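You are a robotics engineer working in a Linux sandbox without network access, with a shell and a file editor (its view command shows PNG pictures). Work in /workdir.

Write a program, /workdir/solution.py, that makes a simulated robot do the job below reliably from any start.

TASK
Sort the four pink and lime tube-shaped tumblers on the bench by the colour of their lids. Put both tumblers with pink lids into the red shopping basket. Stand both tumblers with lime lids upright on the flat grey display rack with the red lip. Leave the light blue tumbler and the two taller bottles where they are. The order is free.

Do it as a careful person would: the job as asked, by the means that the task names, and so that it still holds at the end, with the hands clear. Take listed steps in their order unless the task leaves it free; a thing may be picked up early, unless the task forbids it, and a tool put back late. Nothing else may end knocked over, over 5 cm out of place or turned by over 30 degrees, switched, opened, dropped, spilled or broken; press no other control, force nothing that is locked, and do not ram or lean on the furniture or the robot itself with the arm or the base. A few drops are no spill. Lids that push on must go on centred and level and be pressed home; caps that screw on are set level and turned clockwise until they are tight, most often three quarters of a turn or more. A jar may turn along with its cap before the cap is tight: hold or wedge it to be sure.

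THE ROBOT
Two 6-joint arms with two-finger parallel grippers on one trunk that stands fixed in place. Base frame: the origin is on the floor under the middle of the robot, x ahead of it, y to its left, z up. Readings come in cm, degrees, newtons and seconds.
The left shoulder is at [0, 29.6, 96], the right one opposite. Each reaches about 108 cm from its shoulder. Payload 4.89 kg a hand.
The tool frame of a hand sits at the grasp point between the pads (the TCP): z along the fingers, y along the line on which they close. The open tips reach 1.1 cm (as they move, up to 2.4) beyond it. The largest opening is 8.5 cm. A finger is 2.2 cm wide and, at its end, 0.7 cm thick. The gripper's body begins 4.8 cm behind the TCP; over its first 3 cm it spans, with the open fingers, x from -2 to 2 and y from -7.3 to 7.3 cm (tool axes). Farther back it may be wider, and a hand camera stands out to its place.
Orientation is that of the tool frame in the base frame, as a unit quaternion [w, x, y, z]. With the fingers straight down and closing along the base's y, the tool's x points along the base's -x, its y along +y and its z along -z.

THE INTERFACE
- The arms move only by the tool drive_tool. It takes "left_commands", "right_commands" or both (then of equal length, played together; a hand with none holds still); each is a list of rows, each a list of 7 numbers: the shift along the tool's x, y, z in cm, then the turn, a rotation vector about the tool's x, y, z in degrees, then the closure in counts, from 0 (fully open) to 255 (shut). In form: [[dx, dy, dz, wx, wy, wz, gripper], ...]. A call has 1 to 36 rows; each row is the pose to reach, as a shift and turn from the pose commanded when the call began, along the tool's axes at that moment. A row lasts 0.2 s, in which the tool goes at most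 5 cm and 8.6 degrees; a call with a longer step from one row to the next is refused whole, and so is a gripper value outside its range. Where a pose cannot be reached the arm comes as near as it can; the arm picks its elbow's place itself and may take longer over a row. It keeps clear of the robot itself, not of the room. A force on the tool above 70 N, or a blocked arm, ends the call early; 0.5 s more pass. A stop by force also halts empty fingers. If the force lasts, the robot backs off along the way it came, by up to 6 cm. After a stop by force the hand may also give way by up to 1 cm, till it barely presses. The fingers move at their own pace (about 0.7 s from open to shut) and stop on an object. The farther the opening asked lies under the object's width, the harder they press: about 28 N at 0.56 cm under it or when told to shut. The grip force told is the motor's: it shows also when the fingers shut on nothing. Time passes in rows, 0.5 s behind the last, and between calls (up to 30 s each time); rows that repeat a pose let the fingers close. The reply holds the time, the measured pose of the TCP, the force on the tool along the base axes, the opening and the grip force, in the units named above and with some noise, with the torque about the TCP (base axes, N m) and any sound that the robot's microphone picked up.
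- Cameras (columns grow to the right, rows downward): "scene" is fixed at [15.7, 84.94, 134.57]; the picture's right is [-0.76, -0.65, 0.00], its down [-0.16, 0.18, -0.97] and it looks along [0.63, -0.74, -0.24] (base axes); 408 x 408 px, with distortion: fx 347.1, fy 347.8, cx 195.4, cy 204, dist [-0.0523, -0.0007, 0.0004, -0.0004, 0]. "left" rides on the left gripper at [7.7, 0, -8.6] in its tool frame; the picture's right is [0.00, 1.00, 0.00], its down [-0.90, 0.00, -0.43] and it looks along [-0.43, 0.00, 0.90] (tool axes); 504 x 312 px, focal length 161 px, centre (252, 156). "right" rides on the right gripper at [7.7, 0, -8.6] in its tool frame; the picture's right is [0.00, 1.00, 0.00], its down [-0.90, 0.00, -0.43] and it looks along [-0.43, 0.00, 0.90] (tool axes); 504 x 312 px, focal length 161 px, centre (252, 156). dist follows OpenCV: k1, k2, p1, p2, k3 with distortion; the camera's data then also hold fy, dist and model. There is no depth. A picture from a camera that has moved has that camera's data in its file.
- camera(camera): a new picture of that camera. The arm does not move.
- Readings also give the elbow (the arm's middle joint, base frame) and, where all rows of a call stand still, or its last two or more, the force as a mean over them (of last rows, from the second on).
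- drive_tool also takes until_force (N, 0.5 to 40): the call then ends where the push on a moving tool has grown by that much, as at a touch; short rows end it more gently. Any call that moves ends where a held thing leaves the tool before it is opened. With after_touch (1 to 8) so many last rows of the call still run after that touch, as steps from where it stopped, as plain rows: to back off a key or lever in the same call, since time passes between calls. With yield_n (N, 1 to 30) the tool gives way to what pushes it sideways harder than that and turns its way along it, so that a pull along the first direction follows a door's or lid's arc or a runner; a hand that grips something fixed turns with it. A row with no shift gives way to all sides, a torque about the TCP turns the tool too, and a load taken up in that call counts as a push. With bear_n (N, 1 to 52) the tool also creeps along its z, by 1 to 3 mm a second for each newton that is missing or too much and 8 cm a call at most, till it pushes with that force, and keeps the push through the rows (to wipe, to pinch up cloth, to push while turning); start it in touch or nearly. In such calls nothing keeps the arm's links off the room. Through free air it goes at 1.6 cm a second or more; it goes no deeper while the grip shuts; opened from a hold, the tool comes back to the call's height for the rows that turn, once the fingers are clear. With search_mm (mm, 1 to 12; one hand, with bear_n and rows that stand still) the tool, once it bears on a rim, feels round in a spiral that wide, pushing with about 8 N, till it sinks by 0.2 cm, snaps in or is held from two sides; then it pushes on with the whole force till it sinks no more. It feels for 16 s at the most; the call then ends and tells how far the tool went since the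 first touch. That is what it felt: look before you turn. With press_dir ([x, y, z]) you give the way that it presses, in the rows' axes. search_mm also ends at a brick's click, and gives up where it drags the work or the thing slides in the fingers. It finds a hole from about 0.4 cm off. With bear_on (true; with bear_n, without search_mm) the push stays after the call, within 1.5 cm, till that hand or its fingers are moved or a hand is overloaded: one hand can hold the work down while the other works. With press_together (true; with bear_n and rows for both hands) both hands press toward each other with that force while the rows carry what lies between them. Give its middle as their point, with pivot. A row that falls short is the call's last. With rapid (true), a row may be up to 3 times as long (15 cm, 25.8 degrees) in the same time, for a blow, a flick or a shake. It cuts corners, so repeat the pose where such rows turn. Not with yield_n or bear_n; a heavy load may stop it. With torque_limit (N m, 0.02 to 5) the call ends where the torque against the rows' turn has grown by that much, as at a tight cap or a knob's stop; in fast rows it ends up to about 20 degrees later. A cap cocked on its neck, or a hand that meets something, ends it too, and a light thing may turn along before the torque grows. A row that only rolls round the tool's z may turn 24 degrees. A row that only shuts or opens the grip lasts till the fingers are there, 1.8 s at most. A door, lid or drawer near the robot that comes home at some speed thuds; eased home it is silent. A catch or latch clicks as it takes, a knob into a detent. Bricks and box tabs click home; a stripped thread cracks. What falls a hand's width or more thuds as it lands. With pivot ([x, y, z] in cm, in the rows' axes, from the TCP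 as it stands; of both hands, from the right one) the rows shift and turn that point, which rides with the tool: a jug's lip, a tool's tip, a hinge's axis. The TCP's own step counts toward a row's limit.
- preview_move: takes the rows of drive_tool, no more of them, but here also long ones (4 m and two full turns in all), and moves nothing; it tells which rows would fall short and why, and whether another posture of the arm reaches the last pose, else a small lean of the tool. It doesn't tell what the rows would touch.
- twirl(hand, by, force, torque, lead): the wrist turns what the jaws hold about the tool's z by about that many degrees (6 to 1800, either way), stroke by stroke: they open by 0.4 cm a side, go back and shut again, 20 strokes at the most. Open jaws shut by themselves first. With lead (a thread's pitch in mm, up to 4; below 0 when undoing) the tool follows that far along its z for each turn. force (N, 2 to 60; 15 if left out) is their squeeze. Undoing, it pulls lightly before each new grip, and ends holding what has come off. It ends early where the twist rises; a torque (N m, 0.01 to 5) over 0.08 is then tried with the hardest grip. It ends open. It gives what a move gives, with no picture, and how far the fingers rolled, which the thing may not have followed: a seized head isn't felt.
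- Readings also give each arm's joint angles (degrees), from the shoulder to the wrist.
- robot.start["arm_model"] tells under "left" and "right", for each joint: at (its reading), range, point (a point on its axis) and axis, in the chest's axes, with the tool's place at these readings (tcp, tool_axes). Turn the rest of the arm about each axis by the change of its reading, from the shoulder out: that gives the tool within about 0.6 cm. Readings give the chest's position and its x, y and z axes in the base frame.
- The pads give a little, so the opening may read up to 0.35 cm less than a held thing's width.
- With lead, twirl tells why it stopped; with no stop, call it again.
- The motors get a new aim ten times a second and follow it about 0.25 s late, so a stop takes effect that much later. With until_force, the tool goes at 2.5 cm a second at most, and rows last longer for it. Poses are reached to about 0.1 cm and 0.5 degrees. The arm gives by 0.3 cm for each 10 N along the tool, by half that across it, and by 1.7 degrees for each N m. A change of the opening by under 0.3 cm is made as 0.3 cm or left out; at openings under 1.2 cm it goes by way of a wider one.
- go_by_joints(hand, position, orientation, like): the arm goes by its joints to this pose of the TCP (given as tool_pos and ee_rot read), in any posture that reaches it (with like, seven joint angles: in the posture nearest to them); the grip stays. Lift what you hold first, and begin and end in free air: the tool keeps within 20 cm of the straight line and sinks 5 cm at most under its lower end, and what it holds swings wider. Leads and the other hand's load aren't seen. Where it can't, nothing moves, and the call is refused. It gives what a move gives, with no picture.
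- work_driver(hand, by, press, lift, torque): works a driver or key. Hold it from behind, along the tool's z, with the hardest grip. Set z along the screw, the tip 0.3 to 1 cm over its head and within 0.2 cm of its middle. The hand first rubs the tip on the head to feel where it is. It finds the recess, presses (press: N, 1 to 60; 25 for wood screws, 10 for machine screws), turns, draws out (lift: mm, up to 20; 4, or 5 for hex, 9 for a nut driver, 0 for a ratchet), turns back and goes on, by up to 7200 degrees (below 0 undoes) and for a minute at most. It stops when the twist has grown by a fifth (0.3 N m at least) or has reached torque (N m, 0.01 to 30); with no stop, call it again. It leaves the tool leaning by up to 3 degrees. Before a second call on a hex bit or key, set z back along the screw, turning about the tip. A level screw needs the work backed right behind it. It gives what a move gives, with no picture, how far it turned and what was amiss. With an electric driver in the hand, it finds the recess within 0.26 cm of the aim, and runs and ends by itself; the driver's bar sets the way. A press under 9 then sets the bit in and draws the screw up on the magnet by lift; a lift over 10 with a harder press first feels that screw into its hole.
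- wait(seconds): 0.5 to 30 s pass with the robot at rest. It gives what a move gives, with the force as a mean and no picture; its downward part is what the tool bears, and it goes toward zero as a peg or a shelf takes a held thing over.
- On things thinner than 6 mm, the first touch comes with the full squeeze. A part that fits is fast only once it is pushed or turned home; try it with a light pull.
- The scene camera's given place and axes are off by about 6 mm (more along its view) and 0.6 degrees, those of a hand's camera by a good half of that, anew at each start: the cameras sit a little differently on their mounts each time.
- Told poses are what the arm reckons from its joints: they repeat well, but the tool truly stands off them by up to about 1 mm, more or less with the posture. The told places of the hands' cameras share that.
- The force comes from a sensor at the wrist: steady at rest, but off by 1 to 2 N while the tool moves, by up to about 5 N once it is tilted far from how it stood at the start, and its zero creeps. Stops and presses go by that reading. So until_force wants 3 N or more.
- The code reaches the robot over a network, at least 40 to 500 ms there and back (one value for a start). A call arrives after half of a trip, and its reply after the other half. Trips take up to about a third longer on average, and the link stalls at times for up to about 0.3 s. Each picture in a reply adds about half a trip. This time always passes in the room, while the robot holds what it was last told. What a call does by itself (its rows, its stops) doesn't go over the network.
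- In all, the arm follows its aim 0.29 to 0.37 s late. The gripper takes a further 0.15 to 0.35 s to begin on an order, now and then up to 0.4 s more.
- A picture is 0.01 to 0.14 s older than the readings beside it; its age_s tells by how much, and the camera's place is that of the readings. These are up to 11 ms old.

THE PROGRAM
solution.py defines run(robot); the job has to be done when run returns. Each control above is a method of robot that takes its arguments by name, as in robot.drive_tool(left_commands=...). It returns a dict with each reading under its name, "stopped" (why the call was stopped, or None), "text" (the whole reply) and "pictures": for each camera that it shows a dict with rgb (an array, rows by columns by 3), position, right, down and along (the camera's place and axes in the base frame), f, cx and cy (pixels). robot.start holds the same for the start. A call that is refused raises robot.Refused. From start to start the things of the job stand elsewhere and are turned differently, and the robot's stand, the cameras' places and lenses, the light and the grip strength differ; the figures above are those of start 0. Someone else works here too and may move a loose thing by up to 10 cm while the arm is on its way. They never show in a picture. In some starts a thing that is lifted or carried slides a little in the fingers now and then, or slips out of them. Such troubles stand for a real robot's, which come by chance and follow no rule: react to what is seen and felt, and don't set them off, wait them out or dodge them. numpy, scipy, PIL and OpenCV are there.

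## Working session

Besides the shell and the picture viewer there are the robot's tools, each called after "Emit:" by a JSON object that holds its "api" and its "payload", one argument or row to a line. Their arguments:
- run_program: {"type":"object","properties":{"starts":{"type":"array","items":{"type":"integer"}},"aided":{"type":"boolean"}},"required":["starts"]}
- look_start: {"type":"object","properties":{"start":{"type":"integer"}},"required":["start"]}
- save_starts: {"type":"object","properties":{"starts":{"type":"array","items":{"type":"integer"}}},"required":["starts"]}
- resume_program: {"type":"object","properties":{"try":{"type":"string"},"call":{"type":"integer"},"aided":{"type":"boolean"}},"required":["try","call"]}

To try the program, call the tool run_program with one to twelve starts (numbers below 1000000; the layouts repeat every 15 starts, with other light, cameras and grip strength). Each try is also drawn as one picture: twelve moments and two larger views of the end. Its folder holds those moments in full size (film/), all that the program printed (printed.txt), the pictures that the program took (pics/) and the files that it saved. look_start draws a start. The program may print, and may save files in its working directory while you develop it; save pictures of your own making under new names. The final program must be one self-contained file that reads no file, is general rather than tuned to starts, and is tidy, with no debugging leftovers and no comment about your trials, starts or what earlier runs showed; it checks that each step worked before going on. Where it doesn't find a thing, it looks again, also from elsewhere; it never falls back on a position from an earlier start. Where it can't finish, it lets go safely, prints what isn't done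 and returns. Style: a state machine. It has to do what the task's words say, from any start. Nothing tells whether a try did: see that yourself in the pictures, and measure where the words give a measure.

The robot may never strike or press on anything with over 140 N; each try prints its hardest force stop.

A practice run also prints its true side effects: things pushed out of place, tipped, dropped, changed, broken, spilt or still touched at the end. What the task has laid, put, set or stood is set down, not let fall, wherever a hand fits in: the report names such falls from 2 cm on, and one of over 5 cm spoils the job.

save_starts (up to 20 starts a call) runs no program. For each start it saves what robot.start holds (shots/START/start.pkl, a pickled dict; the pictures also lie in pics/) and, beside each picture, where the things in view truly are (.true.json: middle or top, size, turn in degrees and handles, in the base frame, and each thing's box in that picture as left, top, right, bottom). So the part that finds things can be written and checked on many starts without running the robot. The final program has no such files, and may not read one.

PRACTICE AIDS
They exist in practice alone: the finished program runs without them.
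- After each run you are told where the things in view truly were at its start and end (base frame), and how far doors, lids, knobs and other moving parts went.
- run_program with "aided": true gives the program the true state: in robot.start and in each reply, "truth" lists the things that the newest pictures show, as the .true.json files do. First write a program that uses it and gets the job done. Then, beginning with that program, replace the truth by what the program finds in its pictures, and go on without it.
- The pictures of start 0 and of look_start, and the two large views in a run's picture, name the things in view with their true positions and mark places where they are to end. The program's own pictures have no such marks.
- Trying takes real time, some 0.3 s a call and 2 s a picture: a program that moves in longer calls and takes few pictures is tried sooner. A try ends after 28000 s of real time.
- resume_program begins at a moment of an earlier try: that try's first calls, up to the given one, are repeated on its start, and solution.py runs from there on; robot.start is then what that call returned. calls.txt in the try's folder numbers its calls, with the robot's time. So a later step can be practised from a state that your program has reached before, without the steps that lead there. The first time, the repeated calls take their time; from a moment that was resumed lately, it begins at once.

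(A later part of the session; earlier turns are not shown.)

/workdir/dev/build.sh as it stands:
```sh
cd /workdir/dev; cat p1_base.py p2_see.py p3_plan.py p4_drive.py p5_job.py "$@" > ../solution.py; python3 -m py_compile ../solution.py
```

```bash
cd /workdir/dev; cat p3_plan.py p4_drive.py
```

```text
# ---------------------------------------------------------------- planning

HOVER, TRAVEL_HEIGHT = 10.0, BENCH_TOP + 34.0
LEAST_GAP, GOOD_GAP = 0.3, 2.5
EASY_COST, RELAY_COST = 1.5, 6.0
# Cost, lean of the fingers, depth under the lid's top and distance before the axis.
STANDING_GRIPS = ((0.0, 44, 5.6, 0.7), (0.0, 50, 6.2, 0.5), (0.3, 56, 6.4, 0.3),
                  (1.0, 38, 4.4, 0.8), (1.8, 30, 3.7, 0.8), (2.8, 20, 3.0, 0.5))


@dataclass
class Move:
    """One pick and place: the tool's pose in the tumbler's frame, and the tumbler's pose at the end."""
    planner: "Planner"
    grip: np.ndarray
    rest: np.ndarray
    ground: str
    cost: float

    @property
    def pick(self):
        return self.planner.tumbler.pose @ self.grip

    @property
    def place(self):
        return self.rest @ self.grip

    @property
    def upright(self):
        return self.rest[2, 2] > 0.5


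def gap_cost(gap):
    return np.where(gap < LEAST_GAP, np.inf, 2 * np.maximum(GOOD_GAP - gap, 0) ** 2)


class Planner:
    """Finds grips, places and paths for one arm and one tumbler that keep clear of the rest."""

    def __init__(self, arm, idle_arm, world, tumbler):
        self.arm, self.tumbler, self.world = arm, tumbler, world.without(tumbler)
        self.idle_arm, idle = idle_arm, idle_arm.lookout
        self.idle = np.concatenate([idle_arm.chain(idle_arm.solve(idle))[1][0, ::2],
                                    carried(idle, np.array([[1.0, 0, -6, 9.5]]))])

    def gaps(self, poses, opening=FULL_OPENING):
        links = self.arm.chain(self.arm.solve(poses))[1]
        hand = carried(poses, np.concatenate([HAND_BODY, finger_spheres(opening)]))
        coarse = np.concatenate([links[:, ::4], carried(poses, np.array([[1.0, 0, -6, 9.5]]))], 1)
        apart = (cdist(coarse[..., :3].reshape(-1, 3), self.idle[:, :3]) - self.idle[:, 3]).min(1)
        apart = (apart.reshape(coarse.shape[:2]) - coarse[..., 3]).min(1) - 2
        return np.minimum(self.world.clearance(np.concatenate([links, hand], 1)), apart)

    def way_out(self, pose):
        """Stops for the open hand: the pose, hovering clear of the tumbler, and at travel height."""
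        hover = self.arm.drawn_in(shifted(pose, HOVER * UP), unit(np.cross(pose[:3, 1], UP)))
        return pose, hover, self.arm.drawn_in(shifted(hover, max(TRAVEL_HEIGHT - hover[2, 3], 0) * UP))

    def rank(self, poses, costs, count):
        """The cheapest few of the poses, as (cost, pose), with the way in and out counted."""
        q = self.arm.solve(poses)
        usable = self.arm.allows(q)
        poses, q = poses[usable], np.degrees(q[usable])
        costs = (costs[usable] + (np.maximum(35 - q[:, 2], 0) / 15) ** 2 + ((q[:, 4] - 80) / 50) ** 2
                 + np.maximum(abs(q[:, 5]) - 165, 0) / 10 + (160 - q[:, 5]) / 600)
        best = []
        order = np.argsort(costs)
        for batch in np.array_split(order, 1 + len(order) // 100):
            if not len(batch) or (len(best) == count and costs[batch[0]] >= best[-1][0]):
                break
            bounds = costs[batch] + gap_cost(self.gaps(poses[batch]))
            for bound, i in sorted(zip(bounds, batch))[:2 * count]:
                if bound >= (best[-1][0] if len(best) == count else np.inf):
                    break
                way = self.arm.route(*self.way_out(poses[i]))
                cost = np.inf if way is None else costs[i] + gap_cost(self.gaps(way).min())
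                if np.isfinite(cost):
                    best = sorted(best + [(float(cost), poses[i])], key=lambda b: b[0])[:count]
        return best

    def lift_off(self, start, grip):
        """Stops that raise the held tumbler a little, and away from anything it stands close to."""
        load = carried(np.linalg.inv(grip), TUMBLER_BODY)
        steps = np.concatenate([ring(reach, 0.8, count) for reach, count in ((0, 1), (2, 12), (4, 12))])
        room = []
        for step in steps:
            poses = np.array([shifted(start, step + rise * UP) for rise in (2, 8)])
            room.append(min(GOOD_GAP, self.world.clearance(carried(poses, load)).min(),
                            np.nan_to_num(self.gaps(poses[:1], 2 * RADIUS)[0], nan=-9) + 1))
        step = steps[np.argmax(room - 0.1 * np.linalg.norm(steps, axis=1))]
        return [start, shifted(start, 0.8 * UP)] + [self.arm.drawn_in(shifted(start, step + rise * UP))
                                                    for rise in (0, 2)]

    def carry(self, start, end, grip):
        """(cost, stops) that take the lifted tumbler up, across and down to just over the end."""
        load = carried(np.linalg.inv(grip), TUMBLER_BODY)
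        ends = (start, shifted(end, 3 * UP))
        bottoms = [carried(pose, load)[:, 2].min() - 0.4 - BENCH_TOP for pose in ends]
        best = (np.inf, None)
        for height in (2.8, RACK_LIP + 4.5, RACK_BACK + 4.5, 2 * HALF_LENGTH + 4.5, BASKET_HEIGHT + 5):
            tops = [self.arm.drawn_in(shifted(pose, max(height - bottom, 0) * UP))
                    for pose, bottom in zip(ends, bottoms)]
            stops = [start, *tops, ends[1]]
            path = self.arm.route(*stops)
            if path is None or (abs(self.arm.solve(path)[:, 5]) > self.arm.high[5] + 0.03).any():
                continue
            gaps = np.minimum(self.gaps(path, 2 * RADIUS) + 0.5, self.world.clearance(carried(path, load)))
            leaving = ramp(np.linalg.norm(path[:, :3, 3] - start[:3, 3], axis=1), 4, 0)
            gap = (gaps + leaving * max(GOOD_GAP - gaps[0], 0)).min()
            cost = gap_cost(gap) + height / 15 + len(path) / 100
            if cost < best[0]:
                best = (float(cost), stops)
            if gap >= GOOD_GAP:
                break
        return best

    def spots(self, ground):
        """Places (x, y) on the named ground, with a cost for being near an edge or a neighbour."""
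        world = self.world
        if ground == "bench":
            known = [to_base(pose, grid((-a, a), (-b, b), (0,))) for pose, (a, b) in
                     ((world.basket, BASKET_FOOT), (world.rack, RACK_HALF))]
            hull = cv2.convexHull(np.concatenate(known)[:, :2].astype(np.float32))
            spots = grid(np.arange(60, 100, 3.0), np.arange(-30, 46, 3.0))
            spots = spots[[cv2.pointPolygonTest(hull, tuple(spot), True) > -9 for spot in spots]]
            costs = np.hypot(spots[:, 0] - 80, spots[:, 1] - 8) / 12
        else:
            pose, half = (world.basket, BASKET_FOOT) if ground == "basket" else (world.rack, RACK_HALF)
            local = grid(*(np.linspace(5 - h, h - 5, int(h - 5)) for h in half), (0,))
            spots = to_base(pose, local)[:, :2]
            costs = (np.maximum(rectangle_distance(local, half) + 9, 0) / 3) ** 2
            if not any(world.ground(t.centre) == ground for t in world.tumblers):
                costs += np.maximum(6 - abs(local[:, 0]), 0) / 3
        for other in world.tumblers:
            level = np.column_stack([spots, np.full(len(spots), other.centre[2])])
            costs += (np.maximum(10 - cylinder_distance(to_local(other.pose, level)), 0) / 3) ** 2
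        return spots, costs

    def rests(self, ground, upright):
        """Poses in which the tumbler could be set down, with their costs."""
        spots, costs = self.spots(ground)
        turns = np.array([turned("z", yaw) for yaw in range(0, 360, 10 if upright else 15)])
        model = standing(0, 0, FLOOR[ground]) if upright else lying(0, 0, FLOOR[ground], 0)
        poses = np.tile(turns @ model, (len(spots), 1, 1))
        poses[:, :2, 3] = np.repeat(spots, len(turns), axis=0)
        costs = np.repeat(costs, len(turns))
        if ground == "bench" and not upright:
            costs += 3 * (1 + poses[:, 0, 2])
        raised = carried(poses, TUMBLER_BODY) + (0, 0, GOOD_GAP, 0)
        costs += gap_cost(self.world.clearance(raised))
        if ground == "bench":
            beside = rectangle_distance(to_local(self.world.rack, raised[..., :3]), RACK_HALF)
            costs += gap_cost((beside - raised[..., 3]).min(1))
        return poses[np.isfinite(costs)], costs[np.isfinite(costs)]

    def grips(self):
        """Ways to hold the tumbler: (cost, grip, turns of that grip about the tumbler's axis)."""
        if not self.tumbler.fallen:
            for cost, lean, depth, set_back in STANDING_GRIPS:
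                yield cost, leaning((-set_back, 0, HALF_LENGTH - depth), 0, lean), range(0, 360, 5)
        else:
            for lean, height in ((90, 0), (70, 2), (110, -2), (55, 4), (125, -4), (45, 6)):
                for roll in (0, 180):
                    grip = leaning((-0.1, 0, height), 0, lean) @ turned("z", roll)
                    body = carried(grip, HAND_BODY)
                    if (cylinder_distance(body) - body[:, 3]).min() > 0.5:
                        yield abs(height) / 6, grip, (0, -15, 15, -30, 30)

    def best_move(self, ground, upright, extra_cost, failed_picks):
        """The cheapest way to pick the tumbler up and set it down on the ground, or None."""
        rests, rest_costs = self.rests(ground, upright)
        best = None
        for grip_cost, grip, turns in self.grips():
            picks = self.tumbler.pose @ np.array([turned("z", turn) @ grip for turn in turns])
            failures = sum((abs(picks - failed) < (0.3, 0.3, 0.3, 4)).all((1, 2)) for failed in failed_picks)
            picks = self.rank(picks, grip_cost + extra_cost + 3 * abs(picks[:, 2, 1]) + 3 * failures, 3)
            if not picks or (best and picks[0][0] >= best.cost - 1):
                continue
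            places = self.rank(rests @ grip, rest_costs, 4)
            for pick_cost, pick in picks:
                held = np.linalg.inv(self.tumbler.pose) @ pick
                cost, place = self.best_place(self.lift_off(pick, held)[-1], held, places)
                if pick_cost + cost < (best.cost if best else np.inf):
                    best = Move(self, held, place @ np.linalg.inv(held), ground, pick_cost + cost)
                    if cost < places[0][0] + 3:
                        break
        return best

    def best_place(self, start, grip, places):
        best = (np.inf, None)
        for cost, place in places:
            carry_cost = self.carry(start, place, grip)[0]
            if cost + carry_cost < best[0]:
                best = (cost + carry_cost, place)
            if carry_cost < 3:
                break
        return best

    def onward(self, start, grip, ground, upright):
        """A new move for the tumbler while it is held, or None."""
        rests, costs = self.rests(ground, upright)
        places = self.rank(rests @ grip, costs + np.linalg.norm(rests[:, :2, 3] - start[:2, 3], axis=1) / 20, 6)
        cost, place = self.best_place(start, grip, places)
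        return None if place is None else Move(self, grip, place @ np.linalg.inv(grip), ground, cost)


def cheapest(moves):
    return min(filter(None, moves), key=lambda move: move.cost, default=None)


def plan_move(arms, world, tumbler, may_relay, failed_picks):
    """The best move for a tumbler: to its goal, or else to a handier place on the bench."""
    planners = [Planner(arms[a], arms[b], world, tumbler) for a, b in (SIDES, SIDES[::-1])]
    goal = GOAL[tumbler.lid]
    ends = [(goal, True, 0.0)]
    if tumbler.fallen and goal == "basket":
        ends.append((goal, False, 0.0))
    if may_relay:
        ends.append(("bench", True, RELAY_COST))
        if tumbler.fallen:
            ends.append(("bench", False, 2 * RELAY_COST))
    best = None
    for ground, upright, extra_cost in ends:
        if best is None or best.cost > extra_cost:
            best = cheapest([best] + [p.best_move(ground, upright, extra_cost, failed_picks) for p in planners])
    return best


# ---------------------------------------------------------------- motion

ROW_TIME, ROWS_PER_CALL = 0.2, 36
FREE_SPEED, CARRY_SPEED, CAREFUL_SPEED, TOUCH_SPEED = 22.0, 14.0, 3.0, 1.2


def paced(path, speed):
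    """Picks poses along a path, one for each row, starting and ending gently."""
    turns = Rotation.from_matrix(path[:, :3, :3])
    between = (turns[:-1].inv() * turns[1:]).as_rotvec()
    rows = np.maximum(np.linalg.norm(np.diff(path[:, :3, 3], axis=0), axis=1) / (speed * ROW_TIME),
                      np.degrees(np.linalg.norm(between, axis=1)) / min(8.0, 1 + speed / 3))
    clock = np.concatenate([[0], np.cumsum(rows + 1e-6)])
    count = int(np.ceil(clock[-1])) + 2
    steps = np.minimum(3, np.minimum(np.arange(1, count + 1), np.arange(count, 0, -1)))
    at = np.interp(np.cumsum(steps) / steps.sum() * clock[-1], clock, np.arange(len(path)))
    leg = np.minimum(at.astype(int), len(path) - 2)
    part = (at - leg)[:, None]
    poses = path[leg].copy()
    poses[:, :3, 3] += part * (path[leg + 1, :3, 3] - path[leg, :3, 3])
    poses[:, :3, :3] = (turns[leg] * Rotation.from_rotvec(part * between[leg])).as_matrix()
    return poses


class Driver:
    """Sends poses given in the base frame to the robot and keeps its newest readings."""

    def __init__(self, robot):
        self.robot, self.reading = robot, robot.start
        self.closure = dict.fromkeys(SIDES, OPEN)

    def pose(self, arm):
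        w, x, y, z = self.reading[arm.side + "_ee_rot"]
        return frame(Rotation.from_quat([x, y, z, w]).as_matrix(), self.reading[arm.side + "_tool_pos"])

    def opening(self, arm):
        return self.reading[arm.side + "_grip_width"]

    def holds(self, arm):
        return abs(self.opening(arm) - 2 * RADIUS) < 0.7

    def send(self, poses_by_arm, **options):
        """Plays the poses, one a row. Tells whether they ran to their end without a stop."""
        count = max(map(len, poses_by_arm.values()))
        for chunk in np.array_split(np.arange(count), -(-count // ROWS_PER_CALL)):
            commands = {}
            for arm, poses in poses_by_arm.items():
                local = np.linalg.inv(self.pose(arm)) @ poses[np.minimum(chunk, len(poses) - 1)]
                commands[arm.side + "_commands"] = np.column_stack([
                    local[:, :3, 3], Rotation.from_matrix(local[:, :3, :3]).as_rotvec(degrees=True),
                    np.full(len(chunk), self.closure[arm.side])]).tolist()
            self.reading = self.robot.drive_tool(**commands, **options)
            if self.reading["stopped"]:
                return False
        return True

    def follow(self, arm, path, speed, **options):
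        return self.send({arm: paced(path, speed)}, **options)

    def go(self, arm, pose, speed, **options):
        """A short straight move from where the tool is."""
        return self.follow(arm, np.array([self.pose(arm), pose]), speed, **options)

    def travel(self, arm, stops, speed):
        """From where the tool is through the stops."""
        path = arm.route(self.pose(arm), *stops)
        return path is not None and self.follow(arm, path, speed)

    def set_fingers(self, arm, closure):
        self.closure[arm.side] = closure
        self.send({arm: np.array([self.pose(arm)] * 4)})

    def pause(self, seconds):
        self.reading = self.robot.wait(seconds=seconds)
```

```bash
cd /workdir/dev; cat p5_job.py; cat debug.py; cat ev.sh
```

```text
# ---------------------------------------------------------------- state machine

MAX_ROUNDS, MAX_RELAYS, MAX_DETOURS, MAX_DOUBTS = 24, 8, 5, 2
SAFE_DEPTH = 3.0
OTHER_VIEWS = (((80, 14, 130), -35, 30), ((52, 22, 128), -30, 22), ((76, 46, 132), -8, 36))


class State(Enum):
    SURVEY = auto()
    SEARCH = auto()
    PLAN = auto()
    APPROACH = auto()
    GRIP = auto()
    LIFT = auto()
    CARRY = auto()
    SET_DOWN = auto()
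    PUT_BACK = auto()
    LET_GO = auto()
    REPORT = auto()
    DONE = auto()


def near(poses, point, limit):
    return [pose for pose in poses if np.linalg.norm(pose[:3, 3] - point) < limit]


class Job:
    """Each state is the method of the same name, which returns the next state."""

    def __init__(self, robot):
        self.robot, self.driver = robot, Driver(robot)
        self.arms = {side: Arm(side, robot.start) for side in SIDES}
        self.bench_colours = {}
        self.world = self.move = self.seat = None
        self.views, self.close_views = [], []
        self.rests, self.relay_rests, self.known_lid_ends, self.failed_picks = [], [], [], []
        self.redos = dict.fromkeys(GOAL, 0)
        self.rounds = self.doubts = self.detours = self.lost = 0

    def run(self):
        state = State.SURVEY
        while state is not State.DONE:
            try:
                state = getattr(self, state.name.lower())()
            except self.robot.Refused as refusal:
                print(f"{state.name}: refused: {refusal}")
                state = self.after_refusal(state)

    @property
    def planner(self):
        return self.move.planner

    @property
    def arm(self):
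        return self.planner.arm

    @property
    def tumbler(self):
        return self.planner.tumbler

    @property
    def tool(self):
        return self.driver.pose(self.arm)

    def survey(self):
        self.rounds += 1
        self.move = None
        self.place_cameras([arm.lookout for arm in self.arms.values()])
        self.bench_colours.clear()
        self.views, self.close_views = self.look(*self.arms.values()) + self.close_views, []
        return State.SEARCH if self.read_views() > self.lost else State.PLAN

    def search(self):
        for viewpoint in OTHER_VIEWS:
            self.place_cameras([arm.view_pose(*viewpoint) for arm in self.arms.values()])
            self.views += self.look(*self.arms.values())
            self.lost = self.read_views()
            if not self.lost:
                break
        self.place_cameras([arm.lookout for arm in self.arms.values()])
        return State.PLAN if self.world else State.REPORT

    def plan(self):
        if self.rounds >= MAX_ROUNDS:
            return State.REPORT
        waiting = [t for t in self.world.tumblers if not self.world.is_sorted(t) or self.fell_into_place(t)]
        for tumbler in sorted(waiting, key=lambda t: t.centre[0]):
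            relayed = tumbler.upright and near(self.relay_rests, tumbler.centre, 3)
            may_relay = not relayed and len(self.relay_rests) < MAX_RELAYS
            move = plan_move(self.arms, self.world, tumbler, may_relay, self.failed_picks)
            self.move = cheapest([self.move, move])
            if self.move and self.move.cost < EASY_COST:
                break
        return State.APPROACH if self.move else State.REPORT

    def approach(self):
        _, hover, high = self.planner.way_out(self.move.pick)
        if not self.driver.travel(self.arm, [high, hover], FREE_SPEED):
            print("The hand did not get to the tumbler; looking again.")
            self.failed_picks.append(self.move.pick)
            return State.LET_GO
        overview, close_view = self.look(self.planner.idle_arm, self.arm)
        pose = relocate(close_view, self.views, self.world, self.tumbler)
        if pose is None or differs(pose, self.tumbler.pose, TUMBLER_SHAPE, 2.0 if self.tumbler.upright else 3.5):
            print("The tumbler is not where it was seen; looking again.")
            self.close_views = [close_view]
            self.failed_picks.append(self.move.pick)
            return State.LET_GO
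        if self.doubts < MAX_DOUBTS and scene_changed([overview, close_view], self.world, self.tumbler):
            print("Something on the bench has moved; looking again.")
            self.doubts += 1
            return State.LET_GO
        if self.tumbler.fallen:
            reverse = pose @ turned("x", 180)
            lid_end = max(pose, reverse, key=lambda option: seam_contrast(close_view, option))
            self.known_lid_ends.append(lid_end)
            if lid_end is reverse and (self.move.upright or self.move.ground == "bench"):
                print("The lid is at the other end; planning again.")
                return State.LET_GO
        self.tumbler.pose = pose
        self.views.append(close_view)
        return State.GRIP

    def grip(self):
        self.doubts = self.detours = 0
        self.redos[self.tumbler.lid] -= self.fell_into_place(self.tumbler)
        self.failed_picks.append(self.move.pick)
        if not self.straddle():
            print("The open hand met something; looking again.")
            return State.LET_GO
        pose = relocate(*self.look(self.arm), self.views, self.world, self.tumbler)
        if pose is None or np.linalg.norm(pose[:3, 3] - self.tumbler.centre) > 1.5:
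            print("The tumbler is not between the fingers; looking again.")
            return State.LET_GO
        if self.tumbler.upright and differs(pose, self.tumbler.pose, TUMBLER_SHAPE, 0.5):
            self.tumbler.pose = pose
            self.straddle()
        self.driver.set_fingers(self.arm, SHUT)
        if not self.driver.holds(self.arm):
            print("The fingers did not close on the tumbler; trying again.")
            return State.LET_GO
        self.failed_picks.pop()
        return State.LIFT

    def lift(self):
        self.seat = self.seat_in_hand(self.look(self.arm), np.linalg.inv(self.move.grip), 0.0)
        if not self.driver.travel(self.arm, self.planner.lift_off(self.tool, self.move.grip)[1:], CAREFUL_SPEED):
            return self.after_stop()
        return self.check_load() or State.CARRY

    def carry(self):
        stops = self.planner.carry(self.tool, self.move.place, self.move.grip)[1]
        if stops is None:
            return self.reroute()
        start, raised, across, _ = stops
        for leg in ([raised], [across]) if raised[2, 3] > start[2, 3] + 12 else ([raised, across],):
            state = self.check_load() if self.driver.travel(self.arm, leg, CARRY_SPEED) else self.after_stop()
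            if state:
                return state
        return State.SET_DOWN

    def set_down(self):
        lowered = self.driver.travel(self.arm, [shifted(self.move.place, 3 * UP)], CARRY_SPEED)
        if not (lowered and self.driver.holds(self.arm) and self.touch_down(self.move.place)):
            return self.after_stop()
        (self.relay_rests if self.move.ground == "bench" else self.rests).append(self.move.rest)
        if not self.move.upright:
            self.known_lid_ends.append(self.move.rest)
        return State.LET_GO

    def put_back(self):
        place = self.move.pick
        way_in = self.planner.lift_off(place, self.move.grip)[:0:-1]
        stops = self.planner.carry(self.tool, shifted(way_in[0], -3 * UP), self.move.grip)[1]
        if not (stops and self.driver.travel(self.arm, stops[1:], CARRY_SPEED)
                and self.driver.travel(self.arm, way_in, CAREFUL_SPEED)):
            place = shifted(self.tool, (place[2, 3] - self.tool[2, 3]) * UP)
        if self.driver.holds(self.arm):
            self.touch_down(place)
        return State.LET_GO

    def let_go(self):
        if self.driver.closure[self.arm.side] != OPEN:
            self.driver.set_fingers(self.arm, OPEN)
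        self.driver.travel(self.arm, self.planner.way_out(self.tool)[1:], CARRY_SPEED)
        return State.SURVEY

    def report(self):
        if self.world is None:
            print("Not done: the basket or the rack was not found.")
            return State.DONE
        for colour, goal in GOAL.items():
            count = sum(t.lid == colour and self.world.is_sorted(t) for t in self.world.tumblers)
            where = "in the basket" if goal == "basket" else "upright on the rack"
            print(f"{'Done' if count == PER_COLOUR else 'Not done'}: "
                  f"{count} of {PER_COLOUR} tumblers with {colour} lids seen {where}.")
        return State.DONE

    def look(self, *arms):
        """New views from the hand cameras of the arms, with the robot's own parts marked in them."""
        views = []
        for viewer in arms:
            parts = [carried(self.driver.pose(viewer), PALM_EDGE)]
            for arm in self.arms.values():
                pose = self.driver.pose(arm)
                parts.append(carried(pose, finger_spheres(self.driver.opening(arm))))
                if arm is not viewer:
                    parts += [carried(pose, HAND_BODY), arm.chain(arm.solve(pose))[1][0]]
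            picture = self.robot.camera(camera=viewer.side)["pictures"][viewer.side]
            views.append(View(picture, np.concatenate(parts), self.bench_colours.get(viewer.side)))
            self.bench_colours[viewer.side] = views[-1].bench_colour
        return views

    def place_cameras(self, poses):
        paths = {arm: arm.route(self.driver.pose(arm), pose) for arm, pose in zip(self.arms.values(), poses)}
        paths = {arm: paced(path, FREE_SPEED) for arm, path in paths.items() if path is not None}
        if paths:
            self.driver.send(paths)

    def read_views(self):
        """Builds the world from the overview pictures and tells how many tumblers it lacks."""
        self.world = find_world(self.views)
        if self.world is None:
            return np.inf
        for tumbler in self.world.tumblers:
            known = near(self.known_lid_ends, tumbler.centre, 6)
            if tumbler.fallen and known and known[-1][:3, 2] @ tumbler.pose[:3, 2] < 0:
                tumbler.pose = tumbler.pose @ turned("x", 180)
        return PER_COLOUR * len(GOAL) - len(self.world.tumblers)

    def fell_into_place(self, tumbler):
        """Tells whether a tumbler got to its goal by a slip and still has to be set down properly."""
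        return bool(self.redos[tumbler.lid] and self.world.is_sorted(tumbler)
                    and not near(self.rests, tumbler.centre, 3.5))

    def straddle(self):
        """Brings the open fingers round the tumbler, and grips higher if the hand touches a little early."""
        pick = self.move.pick
        if self.driver.go(self.arm, pick, CAREFUL_SPEED, until_force=5):
            return True
        short = self.tool[2, 3] - pick[2, 3]
        if short > (1.2 if self.tumbler.upright else 0.5):
            return False
        self.move.grip = np.linalg.inv(self.tumbler.pose) @ shifted(pick, (short + 0.3) * UP)
        return self.driver.go(self.arm, self.move.pick, CAREFUL_SPEED)

    def touch_down(self, place):
        """Lowers the tumbler until it rests. Tells whether it does so, still held, at the expected height."""
        for _ in range(2):
            touched = not self.driver.go(self.arm, shifted(place, -3.5 * UP), TOUCH_SPEED, until_force=4)
            if not self.driver.holds(self.arm):
                return False
            if self.tool[2, 3] < place[2, 3] + 0.8:
                return touched
        return self.tool[2, 3] < place[2, 3] + 1.8

    def seat_in_hand(self, views, last_seat, least_gain):
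        """The held tumbler's pose in the tool's frame."""
        expected = replace(self.tumbler, pose=self.tool @ last_seat)
        return np.linalg.inv(self.tool) @ held_pose(views, self.planner.world, expected, self.tool, least_gain)

    def check_load(self):
        """Checks grip and goal with the tumbler aloft. Returns a state if the plan has to change."""
        if not self.driver.holds(self.arm):
            return self.after_stop()
        views = self.look(self.arm, self.planner.idle_arm)
        seat = self.seat_in_hand(views, self.seat, 0.06)
        changed = differs(seat, self.seat, TUMBLER_SHAPE, 0.8)
        if changed:
            print("The tumbler slid in the fingers.")
            self.seat, self.move.grip = seat, self.move.grip @ self.seat @ np.linalg.inv(seat)
            over_start = np.linalg.norm((self.tool - self.move.pick)[:2, 3]) < 8
            if over_start and self.tumbler.upright and self.move.grip[2, 3] > HALF_LENGTH - SAFE_DEPTH:
                print("The hold has become too short; taking a new one.")
                return State.PUT_BACK
        for name in SHAPE:
            pose = moved_container(views, self.planner.world, name)
            if pose is not None:
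                print(f"The {name} has moved.")
                self.planner.world.move_container(name, pose)
                changed = True
        return self.reroute() if changed else None

    def reroute(self):
        self.detours += 1
        if self.detours <= MAX_DETOURS:
            for ground in (self.move.ground, "bench"):
                move = self.planner.onward(self.tool, self.move.grip, ground, self.move.upright)
                if move:
                    self.move = move
                    return State.CARRY
        return State.PUT_BACK

    def after_stop(self):
        self.driver.pause(0.5)
        if self.driver.holds(self.arm):
            return self.check_load() or self.reroute()
        print("The tumbler slipped out of the fingers.")
        self.redos[self.tumbler.lid] = 3
        return State.LET_GO

    def after_refusal(self, state):
        self.rounds += 1
        if self.move and state is not State.LET_GO:
            loaded = self.driver.holds(self.arm) and state is not State.PUT_BACK
            return State.PUT_BACK if loaded else State.LET_GO
        return State.SURVEY if self.rounds < MAX_ROUNDS else State.REPORT


def run(robot):
    Job(robot).run()


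import pickle, builtins, time
def print(*a):
    with open("log.txt","a") as f: builtins.print(*a,file=f)
class Spy:
    def __init__(s,r): s.r=r; s.start=r.start; s.Refused=r.Refused; s.shots=[]; s.state=''; s.job=None
    def camera(s,camera):
        r=s.r.camera(camera=camera); t=r.get('truth',[])
        s.shots.append((s.state,camera,r['pictures'][camera],t['things'] if isinstance(t,dict) else t,{k:v for k,v in s.job.driver.reading.items() if k!='pictures'})); return r
    def wait(s,**k): return s.r.wait(**k)
    def drive_tool(s,**k):
        r=s.r.drive_tool(**k)
        if r['stopped'] and not(s.state in('set_down','put_back') and 'as much as' in r['stopped']): print('   STOP',r['stopped'][:70])
        for key in r:
            if 'ound' in key or 'heard' in key: print('   SOUND',key,r[key])
        return r
def make(robot):
    np.set_printoptions(precision=1,suppress=True)
    spy=Spy(robot); job=Job(spy); spy.job=job
    def wrap(n):
        f=getattr(job,n)
        def g():
            spy.state=n; t0=time.process_time(); k=len(spy.shots); nx=f(); r=job.driver.reading; msg=''
            if n in('survey','search') and job.world: msg=' '.join(f"{t.colour[0]}{t.centre}"+('' if t.upright else f"ax{t.pose[:3,2]}") for t in job.world.tumblers)+f" B{job.world.basket[:2,3]} R{job.world.rack[:2,3]}"
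            elif n=='plan' and job.move: m=job.move; msg=f"{job.tumbler.colour} {job.arm.side} {job.tumbler.centre} z{(job.tumbler.pose@m.grip)[:3,2]} -> {m.ground} {m.upright} {m.place[:3,3]} z{m.place[:3,2]} c{m.cost:.1f}"
            elif job.move: msg=f"{job.driver.pose(job.arm)[:3,3]} w{job.driver.opening(job.arm)} F{r[job.arm.side+'_force']}"+(f" seat{job.seat[:3,3]}" if n in('lift','carry') else '')+(f" at{job.tumbler.centre}" if n=='approach' else '')
            print(f"{r['clock']} #{k} {n}>{nx.name} ({time.process_time()-t0:.1f}s) {msg}"); return nx
        setattr(job,n,g)
    for st in State:
        if st is not State.DONE: wrap(st.name.lower())
    return spy,job
def run(robot):
    spy,job=make(robot)
    try: job.run()
    finally: pickle.dump(spy.shots,open('shots.pkl','wb'))
cd /workdir; for d in runs/$1*; do echo "== $d"; grep -v -E "^[0-9]|^Done" $d/log.txt | cut -c1-150 | uniq -c | head -${2:-12}; done
```

```bash
cd /workdir/dev; sed -n 30,150p p2_see.py
```

```text
class View:
    """A hand camera's picture, split into soft colour masks relative to the bench's colour."""

    def __init__(self, picture, robot_spheres, bench_colour=None):
        self.position = np.array(picture["position"], float)
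        self.axes = np.column_stack([picture[name] for name in ("right", "down", "along")])
        self.focal, self.middle = picture["f"], np.array([picture["cx"], picture["cy"]]) - 0.5
        self.rgb = picture["rgb"].astype(np.float32) + 1
        self.height, self.width = self.rgb.shape[:2]
        self.blocked = self.painted(robot_spheres)
        smooth = cv2.GaussianBlur(self.rgb, (0, 0), 0.8)
        self.bench_colour = self.find_bench_colour(smooth) if bench_colour is None else bench_colour
        r, g, b = np.moveaxis(smooth / self.bench_colour, -1, 0)
        red, blue, bright = np.log(r / g), np.log(b / g), np.maximum(r, g)
        lit = ramp(bright, 0.3, 0.45)
        masks = {
            "lime": ramp(blue, -0.3, -0.55) * ramp(red, 0.12, 0.0),
            "pink": (ramp(red + blue, 0.12, 0.21) * ramp(red, 0.06, 0.11) * ramp(red, 0.61, 0.5)
                     * ramp(blue - 0.4 * np.maximum(red - 0.3, 0), -0.06, -0.02)),
            "rack": ramp(blue - red, 0.08, 0.17) * ramp(red, -0.22, -0.14) * ramp(red, 0.14, 0.06),
            "light blue": ramp(red, -0.14, -0.22) * ramp(blue, 0.0, 0.08) * ramp(blue, 0.45, 0.35),
            "peach": ramp(red, 0.1, 0.19) * ramp(red, 0.58, 0.44) * ramp(blue, -0.06, -0.12)}
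        self.masks = {name: cv2.morphologyEx(mask * lit, cv2.MORPH_OPEN, disc(2))
                      for name, mask in masks.items()}
        self.masks["blue"] = ramp(blue, 0.45, 0.6) * ramp(red, -0.1, -0.25)
        self.masks["red"] = ramp(red, 0.35, 0.55) * ramp(r, 0.15, 0.25) * (1 - self.masks["pink"])
        self.masks["lip"] = ramp(red, 0.0, 0.4) * (1 - self.masks["pink"])
        self.masks["dark"] = ramp(bright, 0.6, 0.45)
        self.masks["glare"] = ramp(smooth[..., 0], 240, 250)
        near_robot = cv2.distanceTransform((self.blocked == 0).astype(np.uint8), cv2.DIST_L2, 3) < 40
        self.blocked = np.maximum(self.blocked, near_robot * self.masks["dark"] * (1 - self.masks["red"]))

    def project(self, points):
        """Pixels of points, and pixels per cm at their distance."""
        local = (points - self.position) @ self.axes
        scale = self.focal / np.maximum(local[..., 2], 1.0)
        return local[..., :2] * scale[..., None] + self.middle, scale

    def faces(self, points):
        return ((points - self.position) @ self.axes[:, 2]).min() > 4

    def index(self, pixels):
        """Flat indices of pixels; those off the picture point one past its end."""
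        u, v = np.moveaxis(np.rint(pixels).astype(int), -1, 0)
        inside = (u >= 0) & (u < self.width) & (v >= 0) & (v < self.height)
        return np.where(inside, v * self.width + u, self.width * self.height)

    def sample(self, image, points):
        return np.append(image, 0)[self.index(self.project(points)[0])]

    def painted(self, spheres):
        mask = np.zeros((self.height, self.width), np.float32)
        spheres = spheres[(spheres[:, :3] - self.position) @ self.axes[:, 2] > 1.5 * spheres[:, 3]]
        for pixel, scale, radius in zip(*self.project(spheres[:, :3]), spheres[:, 3]):
            cv2.circle(mask, tuple(int(c) for c in pixel), int((radius + 0.25) * scale), 1, -1)
        return mask

    def outline(self, points):
        return cv2.convexHull(self.project(points)[0].astype(np.float32))[:, 0]

    def silhouette(self, points, margin=0):
        mask = np.zeros((self.height, self.width), np.float32)
        cv2.fillConvexPoly(mask, np.rint(self.outline(points)).astype(np.int32), 1)
        return cv2.dilate(mask, disc(margin))

    def find_bench_colour(self, image):
        points = grid(np.arange(68, 120.0), np.arange(-50, 70.0), (BENCH_TOP,))
        colours = np.column_stack([self.sample(image[..., i] * (1 - self.blocked), points) for i in range(3)])
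        colours = colours[colours.min(1) > 0.7 * colours.max(1)]
        tint = np.log(colours[:, ::2] / colours[:, 1:2])
        common = tint[::20][(cdist(tint[::20], tint[::4]) < 0.04).sum(1).argmax()]
        return np.median(colours[np.linalg.norm(tint - common, axis=1) < 0.05], axis=0).astype(np.float32)

    def weights(self, mask, unsure):
        """+1 where the mask holds, -1 where it does not, 0 where something may be in the way."""
        return mask - (1 - mask) * (1 - np.clip(unsure + self.blocked, 0, 1))

    def behind_basket(self, basket, points):
        start, eye = to_local(basket, points), to_local(basket, self.position)
        share = np.clip((BASKET_HEIGHT + 1 - start[..., 2]) / np.maximum(eye[2] - start[..., 2], 1), 0, 1)
        inside = np.array([basket_wall(start + (eye - start) * (share * part)[..., None]) < 1.5 * part
                           for part in np.linspace(0, 1, 5)])
        return (inside != inside[0]).any(0)


class Evidence:
    """Weight images of several views, summed to a fraction of a pixel over a body's silhouette."""

    def __init__(self, views, weights):
        self.views, self.weights = views, list(weights)
        self.tables = [np.cumsum(np.pad(w, ((0, 0), (1, 0))), axis=1) for w in self.weights]

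    def totals(self, points):
        totals = []
        for view, table in zip(self.views, self.tables):
            hull = view.outline(points)
            hull = np.roll(hull, -hull[:, 1].argmin(), axis=0)
            last = hull[:, 1].argmax()
            rows = np.arange(max(np.ceil(hull[0, 1]), 0), min(hull[last, 1], view.height - 1))
            edges = np.sort([np.interp(rows, edge[:, 1], edge[:, 0])
                             for edge in (hull[:last + 1], np.vstack([hull[last:], hull[:1]])[::-1])], axis=0)
            sums = map_coordinates(table, [[rows, rows], edges + 0.5], order=1, mode="nearest")
            totals.append((sums[1] - sums[0]).sum())
        return np.array(totals)

    def areas(self, points):
        return np.array([cv2.contourArea(view.outline(points)) + 1 for view in self.views])

    def shares(self, points):
        """For each view, how well the silhouette is borne out, from -1 to 1."""
        return self.totals(points) / self.areas(points)

    def fit(self, shape, pose, shifts=((1, 0, 0), (0, 1, 0)), turns=(), step=1.0):
        """Shifts and turns a pose along the given axes until the shape fits best."""
        shifts, turns = np.reshape(shifts, (-1, 3)), np.reshape(turns, (-1, 3))
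        sizes = np.sqrt(self.areas(to_base(pose, shape)))

        def moved(x):
            turn = cv2.Rodrigues(0.08 * x[len(shifts):] @ turns)[0]
```

```bash
cd /workdir/dev; ls; cat exp_drop.py; cat ed.py; sh build.sh debug.py; cp ../solution.py ../v3_debug.py
```

```text
aided.py
build.sh
common.py
debug.py
ed.py
ev.sh
exp_drop.py
exp_grip.py
kin.py
load.py
masks.py
mont.py
p1_base.py
p2_see.py
p3_plan.py
p4_drive.py
p5_job.py
shots.py
t1.py
t10.py
t11.py
t12.py
t13.py
t14.py
t15.py
t16.py
t2.py
t3.py
t4.py
t5.py
t6.py
t7.py
t8.py
t9.py

_drive=Spy.drive_tool
def drive(s,**k):
    if not hasattr(s,'rng'):
        s.rng=np.random.default_rng(int(abs(s.start['left_tool_pos'][0])*100)); s.when={int(s.rng.choice([0,1,0,1,2,3,3,4,5]))}; s.n=0
    if s.state=='carry':
        key=[x for x in k if x.endswith('commands')][0]; rows=k[key]
        if s.n in s.when:
            i=int(s.rng.uniform(.2,.7)*len(rows)); rows+= [list(rows[-1]) for _ in range(max(0,min(36,i+8)-len(rows)))]
            for r in rows[i:i+3]: r[6]=50
            print('   INJECTED DROP',s.n,i,len(rows))
        s.n+=1
    return _drive(s,**k)
Spy.drive_tool=drive
class Ed:
    def __init__(s,f): s.f='/workdir/dev/'+f+'.py'; s.s=open(s.f).read()
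    def rep(s,a,b):
        assert s.s.count(a)==1,(s.s.count(a),a); s.s=s.s.replace(a,b); s.save()
    def span(s,a,b,new):
        i=s.s.index(a); j=s.s.index(b,i) if b else len(s.s); s.s=s.s[:i]+new+s.s[j:]; s.save()
    def save(s): open(s.f,'w').write(s.s)
```

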